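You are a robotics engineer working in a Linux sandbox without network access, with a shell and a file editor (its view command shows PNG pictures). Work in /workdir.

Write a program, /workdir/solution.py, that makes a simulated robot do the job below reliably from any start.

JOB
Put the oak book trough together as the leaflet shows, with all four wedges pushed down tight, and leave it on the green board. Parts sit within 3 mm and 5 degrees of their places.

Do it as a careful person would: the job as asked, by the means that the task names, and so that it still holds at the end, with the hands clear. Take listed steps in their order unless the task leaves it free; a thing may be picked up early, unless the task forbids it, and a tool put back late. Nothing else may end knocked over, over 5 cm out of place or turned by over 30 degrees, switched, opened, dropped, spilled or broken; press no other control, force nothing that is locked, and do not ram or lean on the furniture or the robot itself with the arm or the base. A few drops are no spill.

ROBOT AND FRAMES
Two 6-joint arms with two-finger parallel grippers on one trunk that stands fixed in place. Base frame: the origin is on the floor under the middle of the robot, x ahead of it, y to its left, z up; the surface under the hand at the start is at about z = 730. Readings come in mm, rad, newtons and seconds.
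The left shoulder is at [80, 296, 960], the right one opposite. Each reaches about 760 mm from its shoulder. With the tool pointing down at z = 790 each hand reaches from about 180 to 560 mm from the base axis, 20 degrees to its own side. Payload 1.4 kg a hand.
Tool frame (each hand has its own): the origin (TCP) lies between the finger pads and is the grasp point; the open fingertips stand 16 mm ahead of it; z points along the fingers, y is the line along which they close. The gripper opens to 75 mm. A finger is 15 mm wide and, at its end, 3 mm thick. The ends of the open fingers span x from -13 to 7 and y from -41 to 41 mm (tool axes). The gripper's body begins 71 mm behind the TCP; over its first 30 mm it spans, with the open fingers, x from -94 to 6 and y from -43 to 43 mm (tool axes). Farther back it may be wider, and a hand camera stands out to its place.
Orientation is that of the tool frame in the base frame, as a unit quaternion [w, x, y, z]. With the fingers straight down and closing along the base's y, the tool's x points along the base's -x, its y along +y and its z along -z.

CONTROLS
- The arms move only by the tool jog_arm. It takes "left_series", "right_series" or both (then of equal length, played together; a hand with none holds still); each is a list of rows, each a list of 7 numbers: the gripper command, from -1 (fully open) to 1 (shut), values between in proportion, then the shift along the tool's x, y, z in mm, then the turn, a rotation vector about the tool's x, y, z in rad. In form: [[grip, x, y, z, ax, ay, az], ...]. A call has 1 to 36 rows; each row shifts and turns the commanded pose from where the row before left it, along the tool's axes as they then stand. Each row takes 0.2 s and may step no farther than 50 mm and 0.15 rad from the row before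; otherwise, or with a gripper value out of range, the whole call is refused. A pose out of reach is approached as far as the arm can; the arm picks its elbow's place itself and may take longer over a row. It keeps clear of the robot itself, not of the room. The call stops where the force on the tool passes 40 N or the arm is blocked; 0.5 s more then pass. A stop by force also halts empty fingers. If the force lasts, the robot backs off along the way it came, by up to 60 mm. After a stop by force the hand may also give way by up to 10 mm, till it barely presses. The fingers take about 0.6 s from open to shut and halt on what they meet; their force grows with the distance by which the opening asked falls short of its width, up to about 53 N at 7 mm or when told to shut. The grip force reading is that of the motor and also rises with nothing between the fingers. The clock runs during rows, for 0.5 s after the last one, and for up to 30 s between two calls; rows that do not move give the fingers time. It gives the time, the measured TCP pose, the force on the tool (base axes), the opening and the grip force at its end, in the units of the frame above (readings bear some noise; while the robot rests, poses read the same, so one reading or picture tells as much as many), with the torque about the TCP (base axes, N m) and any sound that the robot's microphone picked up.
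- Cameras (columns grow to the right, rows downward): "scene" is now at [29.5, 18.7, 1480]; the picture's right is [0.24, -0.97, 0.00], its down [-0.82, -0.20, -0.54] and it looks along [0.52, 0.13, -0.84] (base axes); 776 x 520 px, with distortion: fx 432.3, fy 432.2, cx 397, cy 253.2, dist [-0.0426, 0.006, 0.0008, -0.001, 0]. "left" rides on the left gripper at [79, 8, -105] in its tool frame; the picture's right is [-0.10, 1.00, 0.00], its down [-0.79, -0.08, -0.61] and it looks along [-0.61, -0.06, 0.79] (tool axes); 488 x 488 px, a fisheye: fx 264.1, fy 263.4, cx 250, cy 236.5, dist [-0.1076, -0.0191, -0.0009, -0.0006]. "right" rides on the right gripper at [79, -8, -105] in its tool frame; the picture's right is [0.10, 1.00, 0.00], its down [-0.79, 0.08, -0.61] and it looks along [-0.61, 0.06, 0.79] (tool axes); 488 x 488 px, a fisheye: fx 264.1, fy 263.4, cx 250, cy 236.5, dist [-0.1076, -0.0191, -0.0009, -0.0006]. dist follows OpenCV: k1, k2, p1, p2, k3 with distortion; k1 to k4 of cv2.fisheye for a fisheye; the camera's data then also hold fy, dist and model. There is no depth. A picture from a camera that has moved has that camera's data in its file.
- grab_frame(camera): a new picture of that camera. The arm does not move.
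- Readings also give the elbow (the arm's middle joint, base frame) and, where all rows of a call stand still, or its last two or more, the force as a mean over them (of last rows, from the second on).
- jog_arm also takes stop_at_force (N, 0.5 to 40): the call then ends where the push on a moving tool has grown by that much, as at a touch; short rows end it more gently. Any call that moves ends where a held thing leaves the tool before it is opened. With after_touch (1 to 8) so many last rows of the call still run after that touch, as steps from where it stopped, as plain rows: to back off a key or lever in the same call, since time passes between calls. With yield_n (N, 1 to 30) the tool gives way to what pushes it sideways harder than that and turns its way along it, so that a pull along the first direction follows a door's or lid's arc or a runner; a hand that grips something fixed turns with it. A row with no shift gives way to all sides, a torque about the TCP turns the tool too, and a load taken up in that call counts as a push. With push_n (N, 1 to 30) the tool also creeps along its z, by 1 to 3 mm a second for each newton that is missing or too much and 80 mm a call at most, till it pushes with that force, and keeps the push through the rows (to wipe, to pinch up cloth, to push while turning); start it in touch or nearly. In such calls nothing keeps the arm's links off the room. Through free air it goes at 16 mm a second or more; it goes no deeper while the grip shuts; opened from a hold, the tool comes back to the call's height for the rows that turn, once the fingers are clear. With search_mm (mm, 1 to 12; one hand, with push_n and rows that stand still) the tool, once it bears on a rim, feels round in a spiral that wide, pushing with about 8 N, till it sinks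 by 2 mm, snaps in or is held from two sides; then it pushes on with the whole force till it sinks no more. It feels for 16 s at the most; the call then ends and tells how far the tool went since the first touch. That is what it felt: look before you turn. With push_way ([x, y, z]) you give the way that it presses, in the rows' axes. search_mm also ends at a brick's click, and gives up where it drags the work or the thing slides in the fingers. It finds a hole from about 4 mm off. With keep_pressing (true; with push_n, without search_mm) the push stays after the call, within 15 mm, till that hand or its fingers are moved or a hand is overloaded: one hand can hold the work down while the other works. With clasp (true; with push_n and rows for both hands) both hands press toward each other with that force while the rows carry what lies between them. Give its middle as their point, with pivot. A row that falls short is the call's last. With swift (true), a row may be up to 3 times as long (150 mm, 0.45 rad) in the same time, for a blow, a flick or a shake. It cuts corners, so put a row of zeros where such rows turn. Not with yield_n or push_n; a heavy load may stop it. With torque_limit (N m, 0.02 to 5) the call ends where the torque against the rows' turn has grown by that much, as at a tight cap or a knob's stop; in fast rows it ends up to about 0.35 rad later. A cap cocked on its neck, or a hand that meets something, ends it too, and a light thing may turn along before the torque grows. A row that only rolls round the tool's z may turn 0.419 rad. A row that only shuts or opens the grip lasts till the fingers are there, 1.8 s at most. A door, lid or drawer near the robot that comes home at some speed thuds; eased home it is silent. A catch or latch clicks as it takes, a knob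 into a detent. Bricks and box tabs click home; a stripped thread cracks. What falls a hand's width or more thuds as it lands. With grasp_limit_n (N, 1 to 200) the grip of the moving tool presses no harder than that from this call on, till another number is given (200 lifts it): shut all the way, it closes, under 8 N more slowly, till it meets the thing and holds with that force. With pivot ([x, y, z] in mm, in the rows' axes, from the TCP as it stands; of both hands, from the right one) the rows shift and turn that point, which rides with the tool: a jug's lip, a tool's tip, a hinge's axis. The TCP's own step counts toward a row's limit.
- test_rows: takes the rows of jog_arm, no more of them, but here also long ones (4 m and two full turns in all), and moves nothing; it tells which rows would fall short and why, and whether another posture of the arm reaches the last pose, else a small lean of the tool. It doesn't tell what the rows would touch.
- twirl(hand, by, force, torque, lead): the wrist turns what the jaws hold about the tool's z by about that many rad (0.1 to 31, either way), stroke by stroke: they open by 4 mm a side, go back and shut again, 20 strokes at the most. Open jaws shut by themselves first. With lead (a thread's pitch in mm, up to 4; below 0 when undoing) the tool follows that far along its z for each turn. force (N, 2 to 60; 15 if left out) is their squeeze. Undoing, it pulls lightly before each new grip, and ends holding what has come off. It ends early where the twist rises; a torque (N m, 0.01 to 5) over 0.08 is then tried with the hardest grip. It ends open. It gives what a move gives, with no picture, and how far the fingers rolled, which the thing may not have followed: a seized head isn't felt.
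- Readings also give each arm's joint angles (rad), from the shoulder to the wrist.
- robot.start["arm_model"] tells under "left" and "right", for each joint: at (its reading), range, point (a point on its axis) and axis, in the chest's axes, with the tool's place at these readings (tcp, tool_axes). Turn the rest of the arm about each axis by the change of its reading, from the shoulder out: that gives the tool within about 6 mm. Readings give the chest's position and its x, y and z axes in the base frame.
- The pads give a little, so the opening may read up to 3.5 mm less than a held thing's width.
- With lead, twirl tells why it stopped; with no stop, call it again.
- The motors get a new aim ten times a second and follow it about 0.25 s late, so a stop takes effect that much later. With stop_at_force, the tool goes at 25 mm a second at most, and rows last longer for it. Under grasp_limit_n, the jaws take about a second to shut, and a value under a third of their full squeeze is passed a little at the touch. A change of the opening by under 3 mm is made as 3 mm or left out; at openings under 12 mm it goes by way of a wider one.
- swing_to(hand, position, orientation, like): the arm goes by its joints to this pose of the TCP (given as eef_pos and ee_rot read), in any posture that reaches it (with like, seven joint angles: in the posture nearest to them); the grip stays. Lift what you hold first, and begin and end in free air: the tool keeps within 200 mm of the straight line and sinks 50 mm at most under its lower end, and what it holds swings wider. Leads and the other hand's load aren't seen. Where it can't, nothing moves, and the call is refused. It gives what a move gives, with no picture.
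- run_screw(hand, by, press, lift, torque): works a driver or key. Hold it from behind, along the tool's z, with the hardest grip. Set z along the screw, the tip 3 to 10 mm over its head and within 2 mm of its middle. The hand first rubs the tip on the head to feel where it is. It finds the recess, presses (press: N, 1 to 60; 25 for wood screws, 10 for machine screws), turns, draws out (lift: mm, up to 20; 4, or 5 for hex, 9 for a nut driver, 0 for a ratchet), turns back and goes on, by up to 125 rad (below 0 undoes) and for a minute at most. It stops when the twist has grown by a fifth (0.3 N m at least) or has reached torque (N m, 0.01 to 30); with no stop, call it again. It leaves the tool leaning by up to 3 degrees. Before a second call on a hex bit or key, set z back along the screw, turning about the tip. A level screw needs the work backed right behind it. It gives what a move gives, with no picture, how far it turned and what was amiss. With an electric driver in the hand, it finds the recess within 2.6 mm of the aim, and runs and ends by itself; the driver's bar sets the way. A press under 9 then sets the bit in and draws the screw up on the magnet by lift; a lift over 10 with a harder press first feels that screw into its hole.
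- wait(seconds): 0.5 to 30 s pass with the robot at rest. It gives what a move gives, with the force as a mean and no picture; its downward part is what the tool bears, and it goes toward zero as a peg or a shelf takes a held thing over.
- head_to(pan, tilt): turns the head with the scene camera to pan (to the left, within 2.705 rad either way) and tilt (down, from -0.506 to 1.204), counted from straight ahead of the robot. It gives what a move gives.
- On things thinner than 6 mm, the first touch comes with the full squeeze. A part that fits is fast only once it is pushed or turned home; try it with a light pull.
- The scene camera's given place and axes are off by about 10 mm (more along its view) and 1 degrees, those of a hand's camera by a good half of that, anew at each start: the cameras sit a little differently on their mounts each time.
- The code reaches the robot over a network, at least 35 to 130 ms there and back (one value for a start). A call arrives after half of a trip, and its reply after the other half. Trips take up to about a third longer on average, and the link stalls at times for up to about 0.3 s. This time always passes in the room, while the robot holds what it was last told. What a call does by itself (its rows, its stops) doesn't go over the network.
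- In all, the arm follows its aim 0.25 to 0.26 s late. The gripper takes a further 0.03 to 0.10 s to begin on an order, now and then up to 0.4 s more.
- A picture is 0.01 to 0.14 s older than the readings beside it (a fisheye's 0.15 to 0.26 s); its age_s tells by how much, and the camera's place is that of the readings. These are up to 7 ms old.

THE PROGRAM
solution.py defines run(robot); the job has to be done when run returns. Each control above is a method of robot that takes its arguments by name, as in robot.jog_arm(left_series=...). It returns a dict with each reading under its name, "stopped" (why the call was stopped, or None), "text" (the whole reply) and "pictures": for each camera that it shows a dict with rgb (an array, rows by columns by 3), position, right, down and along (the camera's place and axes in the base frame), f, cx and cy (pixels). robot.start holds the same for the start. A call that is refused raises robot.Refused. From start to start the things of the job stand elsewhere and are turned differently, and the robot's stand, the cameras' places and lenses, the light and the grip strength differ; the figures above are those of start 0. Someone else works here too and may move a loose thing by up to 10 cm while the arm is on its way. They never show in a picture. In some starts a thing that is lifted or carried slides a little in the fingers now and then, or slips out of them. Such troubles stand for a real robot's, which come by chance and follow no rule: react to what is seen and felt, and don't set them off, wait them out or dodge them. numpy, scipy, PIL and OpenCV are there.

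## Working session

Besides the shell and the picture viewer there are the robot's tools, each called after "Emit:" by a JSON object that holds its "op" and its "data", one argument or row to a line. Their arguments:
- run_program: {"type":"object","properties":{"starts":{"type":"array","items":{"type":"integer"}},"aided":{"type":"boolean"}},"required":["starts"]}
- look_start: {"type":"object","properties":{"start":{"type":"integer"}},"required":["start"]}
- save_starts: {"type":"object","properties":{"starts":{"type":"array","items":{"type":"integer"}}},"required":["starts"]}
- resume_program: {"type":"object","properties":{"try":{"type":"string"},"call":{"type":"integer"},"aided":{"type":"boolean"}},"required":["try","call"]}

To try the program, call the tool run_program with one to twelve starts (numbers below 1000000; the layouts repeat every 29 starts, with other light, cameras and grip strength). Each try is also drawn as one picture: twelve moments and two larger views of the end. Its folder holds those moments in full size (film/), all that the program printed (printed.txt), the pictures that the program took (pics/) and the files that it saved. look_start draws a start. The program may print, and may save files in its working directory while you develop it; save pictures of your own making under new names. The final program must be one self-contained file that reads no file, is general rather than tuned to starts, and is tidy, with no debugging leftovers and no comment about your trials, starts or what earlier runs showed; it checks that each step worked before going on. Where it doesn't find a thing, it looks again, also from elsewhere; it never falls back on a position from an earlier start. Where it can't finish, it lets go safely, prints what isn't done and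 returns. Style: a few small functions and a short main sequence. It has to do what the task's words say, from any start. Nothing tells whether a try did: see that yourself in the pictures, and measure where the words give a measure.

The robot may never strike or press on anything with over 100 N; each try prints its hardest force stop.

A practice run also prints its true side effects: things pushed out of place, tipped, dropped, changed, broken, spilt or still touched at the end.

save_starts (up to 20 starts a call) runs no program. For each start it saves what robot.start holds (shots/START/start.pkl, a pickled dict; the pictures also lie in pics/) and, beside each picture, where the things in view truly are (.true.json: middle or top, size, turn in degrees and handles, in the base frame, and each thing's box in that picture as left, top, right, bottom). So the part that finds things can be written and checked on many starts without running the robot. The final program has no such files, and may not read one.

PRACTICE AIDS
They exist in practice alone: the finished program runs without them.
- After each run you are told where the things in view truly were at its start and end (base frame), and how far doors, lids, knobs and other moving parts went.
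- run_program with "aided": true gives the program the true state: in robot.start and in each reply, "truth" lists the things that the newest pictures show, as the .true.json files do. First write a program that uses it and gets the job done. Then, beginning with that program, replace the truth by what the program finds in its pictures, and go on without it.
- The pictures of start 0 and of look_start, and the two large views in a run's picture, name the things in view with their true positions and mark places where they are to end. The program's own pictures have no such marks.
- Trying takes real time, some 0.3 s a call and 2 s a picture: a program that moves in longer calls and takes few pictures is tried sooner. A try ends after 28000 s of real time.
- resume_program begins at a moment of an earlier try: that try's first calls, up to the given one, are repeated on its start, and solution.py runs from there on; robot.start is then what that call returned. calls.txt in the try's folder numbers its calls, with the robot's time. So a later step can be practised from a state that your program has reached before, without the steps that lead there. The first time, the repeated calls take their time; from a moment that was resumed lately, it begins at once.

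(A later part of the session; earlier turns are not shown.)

Emit:
{"op": "run_program", "data": {
  "starts": [122,124,126,130,131,132,133,134,135,136,137,138],
  "aided": true
}}

```text
start 122: the program ran to its end; ended at 848 s after 696 calls; force stops 0; side effects: none; picture: runs/040_start122/film.png
truly, at the start (base frame, mm): green board top [397.0, 122.0, 740.0], turned -90.0 degrees; trough shelf middle [432.0, 122.0, 749.0], turned -90.0 degrees; trough rail middle [292.0, 122.0, 762.0], turned -90.0 degrees; trough end middle [427.0, 367.0, 808.0], turned -90.0 degrees; dark wedge middle [338.0, -213.0, 777.0], turned -90.0 degrees; dark wedge middle [378.0, -213.0, 777.0], turned -90.0 degrees; trough end middle [428.0, -123.0, 808.0], turned -90.0 degrees; dark wedge middle [418.0, -213.0, 777.0], turned -90.0 degrees; dark wedge middle [458.0, -213.0, 777.0], turned -90.0 degrees; turned knob middle [525.0, -512.0, 923.0], turned -90.0 degrees; spindle middle [525.0, -560.0, 826.0], turned -90.0 degrees; top rail middle [525.0, -630.0, 896.0], turned -90.0 degrees; split spindle middle [514.0, -435.0, 812.0], turned -90.0 degrees; spindle middle [525.0, -607.0, 826.0], turned -90.0 degrees; spindle middle [525.0, -654.0, 826.0], turned -90.0 degrees; split spindle middle [566.0, -435.0, 812.0], turned 10.0 degrees
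truly, at the end (base frame, mm): trough shelf middle [354.0, 66.0, 779.0], turned -91.0 degrees; trough rail middle [420.0, 65.0, 845.0], turned -91.0 degrees; trough end middle [376.0, 185.0, 808.0], turned -91.0 degrees; dark wedge middle [356.0, 201.0, 774.0], turned -91.0 degrees; dark wedge middle [421.0, 200.0, 840.0], turned -91.0 degrees; trough end middle [374.0, -53.0, 808.0], turned -91.0 degrees; dark wedge middle [353.0, -68.0, 776.0], turned -91.0 degrees; dark wedge middle [418.0, -69.0, 841.0], turned -91.0 degrees; turned knob middle [525.0, -512.0, 923.0], turned -90.0 degrees; split spindle middle [514.0, -435.0, 812.0], turned -90.0 degrees; spindle middle [525.0, -560.0, 826.0], turned -90.0 degrees; top rail middle [525.0, -630.0, 896.0], turned -90.0 degrees; spindle middle [525.0, -607.0, 826.0], turned -90.0 degrees; split spindle middle [566.0, -435.0, 812.0], turned 10.0 degrees; wedge block middle [384.0, -199.0, 755.0], turned -90.0 degrees; spindle middle [525.0, -654.0, 826.0], turned -90.0 degrees
The trough is together and wedged.

start 124: the program ran to its end; ended at 1010 s after 828 calls; force stops 0; side effects: none; picture: runs/040_start124/film.png
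truly, at the start (base frame, mm): green board top [532.0, 78.0, 740.0], turned -90.0 degrees; trough shelf middle [567.0, 78.0, 749.0], turned -90.0 degrees; trough rail middle [427.0, 79.0, 762.0], turned -90.0 degrees; trough end middle [563.0, 323.0, 808.0], turned -90.0 degrees; dark wedge middle [470.0, -256.0, 777.0], turned -90.0 degrees; dark wedge middle [510.0, -257.0, 777.0], turned -90.0 degrees; trough end middle [561.0, -167.0, 808.0], turned -90.0 degrees; dark wedge middle [550.0, -257.0, 777.0], turned -90.0 degrees; dark wedge middle [590.0, -257.0, 777.0], turned -90.0 degrees; wedge block middle [530.0, -257.0, 755.0], turned -90.0 degrees; turned knob middle [675.0, -562.0, 923.0], turned -90.0 degrees; split spindle middle [664.0, -485.0, 812.0], turned -90.0 degrees
truly, at the end (base frame, mm): green board top [532.0, 78.0, 740.0], turned -90.0 degrees; trough shelf middle [417.0, 61.0, 779.0], turned -91.0 degrees; trough rail middle [483.0, 60.0, 845.0], turned -91.0 degrees; trough end middle [440.0, 180.0, 808.0], turned -91.0 degrees; dark wedge middle [419.0, 196.0, 774.0], turned -91.0 degrees; dark wedge middle [485.0, 195.0, 840.0], turned -91.0 degrees; trough end middle [437.0, -58.0, 808.0], turned -91.0 degrees; dark wedge middle [415.0, -73.0, 776.0], turned -91.0 degrees; dark wedge middle [481.0, -74.0, 841.0], turned -91.0 degrees; wedge block middle [525.0, -257.0, 755.0], turned -91.0 degrees; turned knob middle [675.0, -562.0, 923.0], turned -90.0 degrees; split spindle middle [664.0, -485.0, 812.0], turned -90.0 degrees
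The trough is together and wedged.

start 126: the program ran to its end; ended at 826 s after 679 calls; force stops 0; side effects: none; picture: runs/040_start126/film.png
truly, at the start (base frame, mm): green board top [437.0, 39.0, 740.0], turned -89.0 degrees; trough shelf middle [472.0, 40.0, 749.0], turned -89.0 degrees; trough rail middle [332.0, 38.0, 762.0], turned -89.0 degrees; trough end middle [464.0, 285.0, 808.0], turned -89.0 degrees; dark wedge middle [381.0, -297.0, 777.0], turned -89.0 degrees; dark wedge middle [421.0, -296.0, 777.0], turned -89.0 degrees; trough end middle [470.0, -205.0, 808.0], turned -89.0 degrees; dark wedge middle [461.0, -296.0, 777.0], turned -89.0 degrees; dark wedge middle [501.0, -295.0, 777.0], turned -89.0 degrees; wedge block middle [441.0, -296.0, 755.0], turned -89.0 degrees; turned knob middle [575.0, -662.0, 923.0], turned -90.0 degrees; split spindle middle [564.0, -585.0, 812.0], turned -90.0 degrees; split spindle middle [616.0, -585.0, 812.0], turned 10.0 degrees; spindle middle [575.0, -709.0, 826.0], turned -90.0 degrees; spindle block middle [590.0, -585.0, 741.0], turned -90.0 degrees
truly, at the end (base frame, mm): green board top [437.0, 39.0, 740.0], turned -89.0 degrees; trough shelf middle [349.0, 20.0, 779.0], turned -90.0 degrees; trough rail middle [415.0, 20.0, 845.0], turned -90.0 degrees; trough end middle [371.0, 139.0, 808.0], turned -90.0 degrees; dark wedge middle [350.0, 155.0, 774.0], turned -90.0 degrees; dark wedge middle [416.0, 154.0, 840.0], turned -90.0 degrees; trough end middle [370.0, -99.0, 808.0], turned -90.0 degrees; dark wedge middle [348.0, -114.0, 775.0], turned -90.0 degrees; dark wedge middle [414.0, -114.0, 841.0], turned -90.0 degrees; wedge block middle [438.0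, -297.0, 755.0], turned -90.0 degrees; split spindle middle [564.0, -585.0, 812.0], turned -90.0 degrees; turned knob middle [575.0, -662.0, 923.0], turned -90.0 degrees; split spindle middle [616.0, -585.0, 812.0], turned 10.0 degrees; spindle block middle [590.0, -585.0, 741.0], turned -90.0 degrees; spindle middle [575.0, -709.0, 826.0], turned -90.0 degrees
The trough is together and wedged.

start 130: the program ran to its end; ended at 886 s after 677 calls; force stops 0; side effects: none; picture: runs/040_start130/film.png
truly, at the start (base frame, mm): green board top [436.0, 106.0, 740.0], turned -89.0 degrees; trough shelf middle [471.0, 107.0, 749.0], turned -89.0 degrees; trough rail middle [331.0, 104.0, 762.0], turned -89.0 degrees; trough end middle [460.0, 352.0, 808.0], turned -89.0 degrees; dark wedge middle [384.0, -230.0, 777.0], turned -89.0 degrees; dark wedge middle [424.0, -229.0, 777.0], turned -89.0 degrees; trough end middle [472.0, -138.0, 808.0], turned -89.0 degrees; dark wedge middle [464.0, -228.0, 777.0], turned -89.0 degrees; dark wedge middle [504.0, -227.0, 777.0], turned -89.0 degrees; book trough parts board middle [436.0, 106.0, 735.0], turned -89.0 degrees; split spindle middle [564.0, -535.0, 812.0], turned -90.0 degrees; wedge block middle [444.0, -229.0, 755.0], turned -89.0 degrees; split spindle middle [616.0, -535.0, 812.0], turned 10.0 degrees; spindle middle [575.0, -660.0, 826.0], turned -90.0 degrees; spindle block middle [590.0, -535.0, 741.0], turned -90.0 degrees; top rail middle [575.0, -730.0, 896.0], turned -90.0 degrees
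truly, at the end (base frame, mm): green board top [436.0, 106.0, 740.0], turned -89.0 degrees; trough shelf middle [353.0, 43.0, 779.0], turned -90.0 degrees; trough rail middle [419.0, 43.0, 845.0], turned -90.0 degrees; trough end middle [373.0, 162.0, 808.0], turned -90.0 degrees; dark wedge middle [352.0, 177.0, 774.0], turned -90.0 degrees; dark wedge middle [418.0, 178.0, 840.0], turned -90.0 degrees; trough end middle [376.0, -76.0, 808.0], turned -89.0 degrees; dark wedge middle [354.0, -92.0, 776.0], turned -90.0 degrees; dark wedge middle [420.0, -91.0, 841.0], turned -89.0 degrees; turned knob middle [575.0, -612.0, 923.0], turned -90.0 degrees; split spindle middle [564.0, -535.0, 812.0], turned -90.0 degrees; wedge block middle [443.0, -234.0, 755.0], turned -96.0 degrees; split spindle middle [616.0, -535.0, 812.0], turned 10.0 degrees; spindle middle [575.0, -660.0, 826.0], turned -90.0 degrees; spindle block middle [590.0, -535.0, 741.0], turned -90.0 degrees; top rail middle [575.0, -730.0, 896.0], turned -90.0 degrees
While wedging the rail on the left: the wedge does not go down
The trough is together and wedged.

start 131: the program ran to its end; ended at 847 s after 667 calls; force stops 0; side effects: none; picture: runs/040_start131/film.png
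truly, at the start (base frame, mm): green board top [382.0, 92.0, 740.0], turned -89.0 degrees; trough shelf middle [417.0, 93.0, 749.0], turned -89.0 degrees; trough rail middle [277.0, 90.0, 762.0], turned -89.0 degrees; trough end middle [406.0, 338.0, 808.0], turned -89.0 degrees; dark wedge middle [329.0, -244.0, 777.0], turned -89.0 degrees; dark wedge middle [369.0, -243.0, 777.0], turned -89.0 degrees; trough end middle [417.0, -152.0, 808.0], turned -89.0 degrees; dark wedge middle [409.0, -242.0, 777.0], turned -89.0 degrees; dark wedge middle [449.0, -241.0, 777.0], turned -89.0 degrees; wedge block middle [389.0, -243.0, 755.0], turned -89.0 degrees; book trough parts board middle [382.0, 92.0, 735.0], turned -89.0 degrees; book trough leaflet middle [696.0, 169.0, 863.0], turned -95.0 degrees
truly, at the end (base frame, mm): trough shelf middle [346.0, 90.0, 779.0], turned -80.0 degrees; trough rail middle [411.0, 101.0, 845.0], turned -80.0 degrees; trough end middle [347.0, 210.0, 808.0], turned -80.0 degrees; dark wedge middle [324.0, 222.0, 774.0], turned -80.0 degrees; dark wedge middle [388.0, 233.0, 840.0], turned -80.0 degrees; trough end middle [387.0, -24.0, 808.0], turned -80.0 degrees; dark wedge middle [368.0, -43.0, 776.0], turned -80.0 degrees; dark wedge middle [433.0, -32.0, 842.0], turned -80.0 degrees; turned knob middle [525.0, -562.0, 923.0], turned -90.0 degrees; split spindle middle [514.0, -485.0, 812.0], turned -90.0 degrees; wedge block middle [390.0, -249.0, 755.0], turned -96.0 degrees; spindle middle [525.0, -610.0, 826.0], turned -90.0 degrees; split spindle middle [566.0, -485.0, 812.0], turned 10.0 degrees; top rail middle [525.0, -680.0, 896.0], turned -90.0 degrees; spindle middle [525.0, -657.0, 826.0], turned -90.0 degrees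; spindle block middle [540.0, -485.0, 741.0], turned -90.0 degrees
While wedging the shelf on the left: the wedge does not go down
The trough is together and wedged.

start 132: the program ran to its end; ended at 796 s after 655 calls; force stops 0; side effects: none; picture: runs/040_start132/film.png
truly, at the start (base frame, mm): green board top [483.0, 5.0, 740.0], turned -89.0 degrees; trough shelf middle [518.0, 6.0, 749.0], turned -89.0 degrees; trough rail middle [378.0, 2.0, 762.0], turned -89.0 degrees; trough end middle [508.0, 250.0, 808.0], turned -89.0 degrees; dark wedge middle [431.0, -331.0, 777.0], turned -89.0 degrees; dark wedge middle [471.0, -331.0, 777.0], turned -89.0 degrees; trough end middle [519.0, -240.0, 808.0], turned -89.0 degrees; dark wedge middle [511.0, -330.0, 777.0], turned -89.0 degrees; dark wedge middle [551.0, -329.0, 777.0], turned -89.0 degrees; book trough parts board middle [483.0, 5.0, 735.0], turned -89.0 degrees; wedge block middle [491.0, -330.0, 755.0], turned -89.0 degrees; turned knob middle [625.0, -662.0, 923.0], turned -90.0 degrees; split spindle middle [614.0, -585.0, 812.0], turned -90.0 degrees
truly, at the end (base frame, mm): green board top [483.0, 5.0, 740.0], turned -89.0 degrees; trough shelf middle [365.0, 66.0, 779.0], turned -90.0 degrees; trough rail middle [431.0, 66.0, 845.0], turned -90.0 degrees; trough end middle [387.0, 185.0, 808.0], turned -90.0 degrees; dark wedge middle [366.0, 201.0, 774.0], turned -90.0 degrees; dark wedge middle [432.0, 200.0, 840.0], turned -90.0 degrees; trough end middle [386.0, -53.0, 808.0], turned -90.0 degrees; dark wedge middle [365.0, -68.0, 775.0], turned -90.0 degrees; dark wedge middle [431.0, -68.0, 841.0], turned -90.0 degrees; wedge block middle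 [487.0, -329.0, 755.0], turned -89.0 degrees; split spindle middle [614.0, -585.0, 812.0], turned -90.0 degrees; turned knob middle [625.0, -662.0, 923.0], turned -90.0 degrees; split spindle middle [666.0, -585.0, 812.0], turned 10.0 degrees
The trough is together and wedged.

start 133: the program ran to its end; ended at 950 s after 732 calls; force stops 0; side effects: none; picture: runs/040_start133/film.png
truly, at the start (base frame, mm): green board top [527.0, 101.0, 740.0], turned -89.0 degrees; trough shelf middle [562.0, 102.0, 749.0], turned -89.0 degrees; trough rail middle [422.0, 100.0, 762.0], turned -89.0 degrees; trough end middle [554.0, 347.0, 808.0], turned -89.0 degrees; dark wedge middle [471.0, -234.0, 777.0], turned -89.0 degrees; dark wedge middle [511.0, -234.0, 777.0], turned -89.0 degrees; trough end middle [560.0, -143.0, 808.0], turned -89.0 degrees; dark wedge middle [551.0, -233.0, 777.0], turned -89.0 degrees; dark wedge middle [591.0, -233.0, 777.0], turned -89.0 degrees; book trough parts board middle [527.0, 101.0, 735.0], turned -89.0 degrees; turned knob middle [675.0, -612.0, 923.0], turned -90.0 degrees; split spindle middle [664.0, -535.0, 812.0], turned -90.0 degrees; spindle middle [675.0, -660.0, 826.0], turned -90.0 degrees; wedge block middle [531.0, -234.0, 755.0], turned -89.0 degrees; top rail middle [675.0, -730.0, 896.0], turned -90.0 degrees; split spindle middle [716.0, -535.0, 812.0], turned 10.0 degrees
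truly, at the end (base frame, mm): green board top [527.0, 101.0, 740.0], turned -89.0 degrees; trough shelf middle [422.0, 41.0, 779.0], turned -91.0 degrees; trough rail middle [488.0, 40.0, 845.0], turned -91.0 degrees; trough end middle [446.0, 160.0, 808.0], turned -91.0 degrees; dark wedge middle [425.0, 176.0, 774.0], turned -91.0 degrees; dark wedge middle [491.0, 174.0, 840.0], turned -91.0 degrees; trough end middle [441.0, -78.0, 808.0], turned -91.0 degrees; dark wedge middle [419.0, -93.0, 776.0], turned -91.0 degrees; dark wedge middle [485.0, -94.0, 841.0], turned -91.0 degrees; wedge block middle [524.0, -234.0, 755.0], turned -89.0 degrees; turned knob middle [675.0, -612.0, 923.0], turned -90.0 degrees; split spindle middle [664.0, -535.0, 812.0], turned -90.0 degrees
While wedging the rail on the left: the wedge does not go down
The trough is together and wedged.

start 134: the program ran to its end; ended at 847 s after 676 calls; force stops 0; side effects: none; picture: runs/040_start134/film.png
truly, at the start (base frame, mm): green board top [475.0, 84.0, 740.0], turned -89.0 degrees; trough shelf middle [510.0, 85.0, 749.0], turned -89.0 degrees; trough rail middle [370.0, 82.0, 762.0], turned -89.0 degrees; trough end middle [500.0, 330.0, 808.0], turned -89.0 degrees; dark wedge middle [421.0, -252.0, 777.0], turned -89.0 degrees; dark wedge middle [461.0, -251.0, 777.0], turned -89.0 degrees; trough end middle [509.0, -160.0, 808.0], turned -89.0 degrees; dark wedge middle [501.0, -250.0, 777.0], turned -89.0 degrees; dark wedge middle [541.0, -249.0, 777.0], turned -89.0 degrees; book trough parts board middle [475.0, 84.0, 735.0], turned -89.0 degrees; wedge block middle [481.0, -251.0, 755.0], turned -89.0 degrees; turned knob middle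 [625.0, -612.0, 923.0], turned -90.0 degrees; split spindle middle [614.0, -535.0, 812.0], turned -90.0 degrees; spindle middle [625.0, -660.0, 826.0], turned -90.0 degrees; split spindle middle [666.0, -535.0, 812.0], turned 10.0 degrees
truly, at the end (base frame, mm): green board top [475.0, 84.0, 740.0], turned -89.0 degrees; trough shelf middle [392.0, 43.0, 779.0], turned -89.0 degrees; trough rail middle [457.0, 45.0, 845.0], turned -89.0 degrees; trough end middle [409.0, 162.0, 808.0], turned -89.0 degrees; dark wedge middle [388.0, 177.0, 774.0], turned -89.0 degrees; dark wedge middle [454.0, 179.0, 840.0], turned -89.0 degrees; trough end middle [416.0, -75.0, 808.0], turned -89.0 degrees; dark wedge middle [395.0, -91.0, 776.0], turned -89.0 degrees; dark wedge middle [461.0, -90.0, 842.0], turned -88.0 degrees; wedge block middle [468.0, -253.0, 755.0], turned -97.0 degrees; turned knob middle [625.0, -612.0, 923.0], turned -90.0 degrees; split spindle middle [614.0, -535.0, 812.0], turned -90.0 degrees; split spindle middle [666.0, -535.0, 812.0], turned 10.0 degrees; spindle middle [625.0, -660.0, 826.0], turned -90.0 degrees
The trough is together and wedged.

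start 135: the program ran to its end; ended at 1507 s after 1338 calls; force stops 0; side effects: trough end0 is still touched; trough end1 is still touched; picture: runs/040_start135/film.png
truly, at the start (base frame, mm): green board top [439.0, 127.0, 740.0], turned -89.0 degrees; trough shelf middle [474.0, 127.0, 749.0], turned -89.0 degrees; trough rail middle [334.0, 126.0, 762.0], turned -89.0 degrees; trough end middle [467.0, 372.0, 808.0], turned -89.0 degrees; dark wedge middle [383.0, -209.0, 777.0], turned -89.0 degrees; dark wedge middle [423.0, -208.0, 777.0], turned -89.0 degrees; trough end middle [472.0, -118.0, 808.0], turned -89.0 degrees; dark wedge middle [463.0, -208.0, 777.0], turned -89.0 degrees; dark wedge middle [503.0, -208.0, 777.0], turned -89.0 degrees; book trough parts board middle [439.0, 127.0, 735.0], turned -89.0 degrees; turned knob middle [575.0, -562.0, 923.0], turned -90.0 degrees; split spindle middle [564.0, -485.0, 812.0], turned -90.0 degrees; wedge block middle [443.0, -208.0, 755.0], turned -89.0 degrees; spindle middle [575.0, -609.0, 826.0], turned -90.0 degrees; split spindle middle [616.0, -485.0, 812.0], turned 10.0 degrees; top rail middle [575.0, -680.0, 896.0], turned -90.0 degrees
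truly, at the end (base frame, mm): green board top [440.0, 127.0, 740.0], turned -89.0 degrees; trough shelf middle [349.0, 72.0, 783.0], turned -79.0 degrees; trough rail middle [413.0, 88.0, 849.0], turned -79.0 degrees; trough end middle [347.0, 195.0, 808.0], turned -79.0 degrees; dark wedge middle [324.0, 204.0, 779.0], turned -79.0 degrees; dark wedge middle [388.0, 221.0, 850.0], turned -79.0 degrees; trough end middle [396.0, -105.0, 815.0], turned -85.0 degrees; dark wedge middle [446.0, -193.0, 777.0], turned -89.0 degrees; dark wedge middle [486.0, -192.0, 777.0], turned -89.0 degrees; wedge block middle [426.0, -193.0, 755.0], turned -89.0 degrees; book trough parts board middle [440.0, 127.0, 735.0], turned -89.0 degrees; book trough leaflet middle [756.0, 77.0, 863.0], turned -92.0 degrees; split spindle middle [564.0, -485.0, 812.0], turned -90.0 degrees; spindle block middle [590.0, -485.0, 741.0], turned -90.0 degrees
While putting the end on: the arm was stopped: stopped in row 6 (left hand): the held thing left the tool; the commanded pose is now the measured one
While putting the end on: the end has slid in the right hand
cap

start 136: the program ran to its end; ended at 821 s after 646 calls; force stops 0; side effects: none; picture: runs/040_start136/film.png
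truly, at the start (base frame, mm): green board top [393.0, 1.0, 740.0], turned -90.0 degrees; trough shelf middle [428.0, 1.0, 749.0], turned -90.0 degrees; trough rail middle [288.0, 0.0, 762.0], turned -90.0 degrees; trough end middle [421.0, 246.0, 808.0], turned -90.0 degrees; dark wedge middle [336.0, -335.0, 777.0], turned -90.0 degrees; dark wedge middle [376.0, -334.0, 777.0], turned -90.0 degrees; trough end middle [425.0, -244.0, 808.0], turned -90.0 degrees; dark wedge middle [416.0, -334.0, 777.0], turned -90.0 degrees; dark wedge middle [456.0, -334.0, 777.0], turned -90.0 degrees; book trough parts board middle [393.0, 1.0, 735.0], turned -90.0 degrees; wedge block middle [396.0, -334.0, 755.0], turned -90.0 degrees; book trough leaflet middle [704.0, 68.0, 863.0], turned -99.0 degrees; split spindle middle [514.0, -535.0, 812.0], turned -90.0 degrees; turned knob middle [525.0, -612.0, 923.0], turned -90.0 degrees; split spindle middle [566.0, -535.0, 812.0], turned 10.0 degrees
truly, at the end (base frame, mm): trough shelf middle [377.0, 70.0, 779.0], turned -80.0 degrees; trough rail middle [442.0, 81.0, 845.0], turned -80.0 degrees; trough end middle [378.0, 191.0, 808.0], turned -80.0 degrees; dark wedge middle [355.0, 203.0, 775.0], turned -80.0 degrees; dark wedge middle [420.0, 214.0, 840.0], turned -81.0 degrees; trough end middle [418.0, -44.0, 808.0], turned -80.0 degrees; dark wedge middle [400.0, -62.0, 776.0], turned -80.0 degrees; dark wedge middle [464.0, -51.0, 841.0], turned -80.0 degrees; wedge block middle [383.0, -318.0, 755.0], turned -105.0 degrees; turned knob middle [525.0, -612.0, 923.0], turned -90.0 degrees; split spindle middle [514.0, -535.0, 812.0], turned -90.0 degrees; split spindle middle [566.0, -535.0, 812.0], turned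 10.0 degrees; spindle middle [525.0, -660.0, 826.0], turned -90.0 degrees; spindle block middle [540.0, -535.0, 741.0], turned -90.0 degrees; top rail middle [525.0, -730.0, 896.0], turned -90.0 degrees; spindle middle [525.0, -707.0, 826.0], turned -90.0 degrees
The trough is together and wedged.

start 137: the program ran to its end; ended at 363 s after 245 calls; force stops 0; side effects: none; picture: runs/040_start137/film.png
truly, at the start (base frame, mm): green board top [481.0, 29.0, 740.0], turned -90.0 degrees; trough shelf middle [516.0, 29.0, 749.0], turned -90.0 degrees; trough rail middle [376.0, 30.0, 762.0], turned -90.0 degrees; trough end middle [512.0, 274.0, 808.0], turned -90.0 degrees; dark wedge middle [418.0, -305.0, 777.0], turned -90.0 degrees; dark wedge middle [458.0, -306.0, 777.0], turned -90.0 degrees; trough end middle [509.0, -216.0, 808.0], turned -90.0 degrees; dark wedge middle [498.0, -306.0, 777.0], turned -90.0 degrees; dark wedge middle [538.0, -306.0, 777.0], turned -90.0 degrees; book trough parts board middle [481.0, 29.0, 735.0], turned -90.0 degrees; wedge block middle [478.0, -306.0, 755.0], turned -90.0 degrees; turned knob middle [625.0, -662.0, 923.0], turned -90.0 degrees; split spindle middle [614.0, -585.0, 812.0], turned -90.0 degrees
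truly, at the end (base frame, mm): green board top [481.0, 29.0, 740.0], turned -90.0 degrees; trough shelf middle [436.0, 102.0, 767.0], turned -81.0 degrees; trough rail middle [495.0, 16.0, 763.0], turned -91.0 degrees; trough end middle [439.0, 219.0, 809.0], turned -81.0 degrees; dark wedge middle [415.0, 234.0, 778.0], turned -81.0 degrees; dark wedge middle [423.0, -269.0, 777.0], turned -98.0 degrees; trough end middle [509.0, -216.0, 808.0], turned -90.0 degrees; dark wedge middle [463.0, -275.0, 777.0], turned -98.0 degrees; dark wedge middle [503.0, -281.0, 777.0], turned -98.0 degrees; wedge block middle [443.0, -272.0, 755.0], turned -98.0 degrees; split spindle middle [614.0, -585.0, 812.0], turned -90.0 degrees; turned knob middle [625.0, -662.0, 923.0], turned -90.0 degrees; split spindle middle [666.0, -585.0, 812.0], turned 10.0 degrees
While putting the rail on: the arm was stopped: stopped in row 5 (left hand): the held thing left the tool; the commanded pose is now the measured one
While putting the rail on: the right hand cannot get at the rail
While putting the rail on: the right hand cannot get at the rail
While putting the rail on: the right hand cannot get at the rail
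While putting the rail on: the right hand cannot get at the rail
While putting the rail on: the right hand cannot get at the rail
cap

start 138: the program ran to its end; ended at 946 s after 758 calls; force stops 0; side effects: none; picture: runs/040_start138/film.png
truly, at the start (base frame, mm): green board top [492.0, -42.0, 740.0], turned -91.0 degrees; trough shelf middle [527.0, -42.0, 749.0], turned -91.0 degrees; trough rail middle [387.0, -40.0, 762.0], turned -91.0 degrees; trough end middle [525.0, 203.0, 808.0], turned -91.0 degrees; dark wedge middle [427.0, -376.0, 777.0], turned -91.0 degrees; dark wedge middle [467.0, -376.0, 777.0], turned -91.0 degrees; trough end middle [518.0, -287.0, 808.0], turned -91.0 degrees; dark wedge middle [507.0, -377.0, 777.0], turned -91.0 degrees; dark wedge middle [547.0, -377.0, 777.0], turned -91.0 degrees; wedge block middle [487.0, -377.0, 755.0], turned -91.0 degrees; split spindle middle [614.0, -635.0, 812.0], turned -90.0 degrees
truly, at the end (base frame, mm): green board top [492.0, -42.0, 740.0], turned -91.0 degrees; trough shelf middle [395.0, 24.0, 779.0], turned -92.0 degrees; trough rail middle [461.0, 22.0, 845.0], turned -92.0 degrees; trough end middle [419.0, 142.0, 808.0], turned -92.0 degrees; dark wedge middle [399.0, 158.0, 775.0], turned -92.0 degrees; dark wedge middle [465.0, 156.0, 840.0], turned -92.0 degrees; trough end middle [412.0, -96.0, 808.0], turned -92.0 degrees; dark wedge middle [391.0, -111.0, 776.0], turned -92.0 degrees; dark wedge middle [457.0, -113.0, 841.0], turned -92.0 degrees; wedge block middle [481.0, -374.0, 755.0], turned -91.0 degrees; split spindle middle [614.0, -635.0, 812.0], turned -90.0 degrees; turned knob middle [625.0, -712.0, 923.0], turned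 -90.0 degrees
While wedging the rail on the left: the wedge does not go down
The trough is together and wedged.
```

```bash
cd /workdir; grep -n "PRINT\|^join\|^recover\|checkpoint\|SOUND\|FED" runs/040_start135/log.txt | head -80; echo; tail -150 runs/040_start137/log.txt | cut -c1-200 | head -110
```

```text
13:join shelf
60:  FED shelf True
79:checkpoint 1 t= 132.7
149:  FED wedge True
161:checkpoint 2 t= 277.1
162:join rail
202:  FED rail True
221:checkpoint 3 t= 384.8
274:  FED wedge True
286:checkpoint 4 t= 494.6
287:join end
311:PRINT While putting the end on: the arm was stopped: stopped in row 6 (left hand): the held thing left the tool; the commanded pose is now the measured one
312:recover False
333:join end
401:  FED end False
446:  FED end False
489:  FED end False
530:  FED end False
573:  FED end False
614:  FED end False
636:PRINT While putting the end on: the end has slid in the right hand
637:recover False
655:join end
726:  FED end False

take right hand wedge
  choose come_near [ 377.68 -332.13  834.6  -109.54  -93.72  -45.07] 1.00 (0.0s)
  look 28 t=166 (0.3s) 0.94 r[-0.4  2.6  1.6 -0.3  0.1  0.8] s0.97/64 r0.95/81 e0.92/168 b0.99/138 w0.94/16 w1.00/23 w1.00/25 w0.93/27
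       tilt 1.6 s L1.5 [-0.4 -6. ]
  look 29 t=169 (0.3s) 0.93 r[-1.6 -0.6  0.   0.1 -0.3 -0.2] s0.96/67 r0.95/80 e0.94/162 b0.88/149 w1.00/24 w1.00/27 w1.00/33 w1.00/31
  look 30 t=174 (0.2s) 0.96 r[ 0.1  0.1  0.3 -0.1 -0.  -0.1] s0.98/65 r0.94/84 e0.97/162 b1.00/102 w0.95/19 w1.00/31 w0.97/35 w1.00/35
lift right hand 40
  look 31 t=178 (0.2s) 0.94 r[-0.2  0.4 -0.5 -0.1 -0.1  0. ] s0.98/84 r0.95/101 e0.93/181 b1.00/87 w1.00/21 w1.00/22 w0.96/26 w0.96/27
lay_by shelf
  choose lay_by [453.23 212.38 740.     0.     0.     9.14] 1.00 (0.0s)
put_down left hand
lift left hand 8
  look 32 t=180 (0.2s) 0.99 l[-0.1  1.3  0.4 -0.   0.3  0.2] s1.00/219 r0.98/126 e0.99/74
  look 33 t=182 (0.2s) 0.99 l[ 0.3  0.6  0.3  0.1 -0.2  0.1] s1.00/218 r0.98/106 e0.99/75
  look 34 t=185 (0.2s) 0.99 l[ 0.5 -0.1  0.2 -0.2 -0.2  0.1] s1.00/218 r0.98/118 e0.99/75
  look 35 t=188 (0.2s) 0.99 l[ 0.5  1.  -0.1 -0.   0.2 -0.1] s1.00/218 r0.98/124 e0.99/75
release left hand
  look 36 t=193 (0.3s) 0.98 l[ 0.9 -1.8  0.2 -0.2  0.2 -0.1] s1.00/223 r1.00/121 e1.00/16 e0.93/173
       tilt 4.6 s L0.7 [ 0.1 -7.1]
hand_over right hand left hand
  choose hand_over  1.00 (0.0s)
  choose make_way  1.00 (0.0s)
  look 37 t=198 (0.2s) 0.93 r[ 0.3  0.4  0.8 -0.   0.3 -0.1] s0.92/168 r0.95/196 e0.86/87 e0.93/45 w0.81/21
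take left hand wedge
  choose come_near [396.1  -68.89 923.41 101.25 100.68 -42.88] 1.00 (0.0s)
  look 38 t=204 (0.2s) 0.92 l[ 8.7  2.5 -1.2 -0.4 -0.6  0.6] s0.72/50 r0.95/103 e0.97/165 b0.89/37 w0.89/44 w0.75/20
       tilt 4.7 s L0.8 [-1.  -7.1]
  look 39 t=207 (0.2s) 0.91 l[-1.  -0.3 -0.8  0.1 -0.2 -0.1] s0.96/25 r0.95/113 e0.84/164 b0.88/42 w0.96/57 w0.82/22
  look 40 t=212 (0.2s) 0.94 l[-0.6 -0.6 -0.2 -0.   0.  -0.1] s0.93/15 r0.94/117 e0.88/182 b0.91/45 w1.00/61 w1.00/24
release right hand
  look 41 t=218 (0.8s) 0.81 r[-0.3  2.   0.5  0.1  0.3  0.5] s0.63/57 r0.82/71 e0.86/93 b1.00/16 w0.43/14
       tilt 4.7 s L0.8 [-1.  -7.1]
start_wedge left hand shelf
  choose make_way  1.00 (0.0s)
  look 42 t=227 (0.2s) 0.92 l[ 0.8  1.4  0.8 -0.2 -0.  -0.1] s1.00/52 r0.98/58 e0.48/27 e0.93/189 b0.90/20 w0.98/58
       tilt 4.3 s L1.1 [-0.2 -8.4]
feed wedge [0. 0.] (0, 0, 0) 
  look 43 t=230 (0.2s) 0.93 l[-0.   0.3  0.3 -0.1 -0.  -0.2] s1.00/59 r0.96/55 e0.73/15 e0.92/212 b0.92/13 w0.98/58
       tilt 4.3 s L1.2 [ 1.3 -8.4]
    misfit -3 [ 2.46  5.58  8.61  0.27 -0.74 -0.44]
    aim -3 3.0 2s [ 1.3  0.1 -0.1  0.1  0.5 -0.5]
    aim -3 0.5 1s [ 0.1 -0.4 -0.   0.1  1.2  0.3]
  look 44 t=234 (0.2s) 0.95 l[-0.6  0.4 -0.1  0.  -0.1  0.2] s0.98/62 r0.98/54 e0.95/213 w0.98/58
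       tilt 4.4 s L1.0 [ 1.  -8.6]
    misfit -3 [-0.22 -0.23 -0.25  0.05  1.12  0.4 ]
    aim 3.5 0.6 5s [-0.1  0.7  0.4  1.1  0.4 -1.3]
    push 2.0 moved [ 2.7   0.39 -4.04] 
  look 45 t=246 (0.3s) 0.93 l[-0.2 -0.7 -0.1 -0.  -0.   0. ] s0.98/64 r0.92/50 e0.98/205 w0.71/48
       tilt 4.1 s L1.1 [ 0.  -9.6]
    misfit 0 [-0.74  0.58 -7.14  1.9  -0.32 -0.72]
  FED wedge True
drive left hand shelf
    brace [-0.11  0.79 -1.5 ]
    push 9.1 moved [-0.35 -0.13 -1.96] 
  look 46 t=254 (0.2s) 0.97 l[-0.1  0.   0.1 -0.1  0.1 -0.1] s1.00/65 r0.95/19 e0.96/250 w0.88/24
       tilt 5.7 s L0.6 [-1.2 -2.6] ws+1 0.3
    push 14.1 moved [-0.01 -0.04 -1.11] 
  look 47 t=258 (0.2s) 0.96 l[-0.1 -0.3  0.1  0.1 -0.   0.1] s1.00/63 r0.95/20 e0.95/247 w0.83/24
       tilt 5.9 s L0.4 [-1.1 -1.9] ws+1 -0.8
release left hand
  look 48 t=263 (0.2s) 0.94 l[ 0.8  0.7 -0.1  0.  -0.  -0. ] s0.98/54 r1.00/36 e0.89/19 e0.93/213 w0.82/38
       tilt 5.5 s L0.3 [-1.3 -3.3] ws+1 -0.9
checkpoint 2 t= 262.8
join rail
  choose best_grasp [   0.    -25.      9.   -111.63  111.63   27.83] 1.00 (0.0s)
take right hand rail
  choose come_near [ 373.67  -11.37  836.   -110.53  112.53   27.56] 1.00 (0.0s)
  look 49 t=273 (0.2s) 0.96 r[ 1.2 -2.6 -1.3  0.3 -0.3 -0.6] s0.97/182 r0.96/209 e0.90/62
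       tilt 5.9 s L0.3 [-2.4 -1.8] ws+1 -0.9
  look 50 t=276 (0.2s) 0.97 r[0.6 0.2 0.2 0.  0.  0.2] s0.98/178 r0.96/130 e0.86/56
  look 51 t=281 (0.2s) 0.94 r[ 0.7 -0.5 -0.3 -0.   0.1 -0.1] s0.99/171 r0.97/172 e0.57/44
lift right hand 25
  look 52 t=285 (0.2s) 0.96 r[ 0.1 -0.4 -0.3  0.   0.   0. ] s0.98/183 r0.92/161 e0.95/39
  choose best_grasp [-18.   0.  98.   0. 145.   0.] 1.00 (0.0s)
take left hand end
  choose come_near [402.14 189.43 891.41  -8.44 144.6   11.32] 1.00 (0.0s)
  look 53 t=292 (0.3s) 0.97 l[-1.6 -4.7  1.9 -0.1 -0.3 -0.4] s0.95/191 r0.99/164 e0.96/157 w0.94/17
       tilt 6.4 s L0.4 [-1.7  0.8] ws+1 -0.9
  look 54 t=295 (0.2s) 0.99 l[-0.2  0.9  0.3 -0.   0.1  0.4] s0.97/197 r0.99/148 e1.00/87 w1.00/24
  look 55 t=300 (0.2s) 0.99 l[-0.3 -0.5 -0.5 -0.1 -0.1 -0.2] s1.00/188 r0.98/139 e0.99/186 w0.86/28
bring_together rail
  choose bring_together [392.93 193.29 740.     0.     0.     9.14] 0.70 (0.9s)
  choose make_way  1.00 (0.0s)
lift left hand 8
  look 56 t=307 (0.2s) 0.98 l[-0.2  0.9 -0.4  0.3  0.3  0.2] s1.00/211 r1.00/13 e0.96/98 w0.87/30
PRINT While putting the rail on: the arm was stopped: stopped in row 5 (left hand): the held thing left the tool; the commanded pose is now the measured one
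recover False
park left hand
set_aside right hand
  choose set_aside [494.91  -8.27 762.     0.     0.    -0.86] 1.00 (0.2s)
  look 57 t=324 (0.6s) 0.84 r[-16.5 -15.7   3.8   0.1  -0.7  -0. ] s0.85/86 r0.96/165 e0.66/29
  look 58 t=330 (0.2s) 0.90 r[-2.2 -1.9  0.6 -0.1  0.2 -0.3] s0.91/151 r0.98/166 e0.96/28
release right hand
  look 59 t=336 (0.2s) 0.87 r[-1.4  1.2  1.9  0.1  0.   0.4] s0.96/142 r0.94/225 e0.85/46
       tilt 6.2 s L0.4 [-4.5  1.4] ws+1 -0.7
park right hand
find_again
search rail
    found True 0.75 [484.98  -0.77 761.93   0.1   -0.19  -1.37]
search end
    found True 0.92 [436.64 208.17 747.63   6.69  -1.75   8.52]
join rail
  choose best_grasp [   0.    -25.      9.   -111.63  111.63   27.83] -0.56 (0.0s)
  choose best_grasp [  0.   -25.     9.   119.27 119.27 -15.7 ] -0.51 (0.0s)
  choose best_grasp [   0.    -50.      9.   -119.27  119.27   15.7 ] -0.54 (0.0s)
PRINT While putting the rail on: the right hand cannot get at the rail
recover False
park left hand
park right hand
find_again
```

View /workdir/runs/040_start137/film.png

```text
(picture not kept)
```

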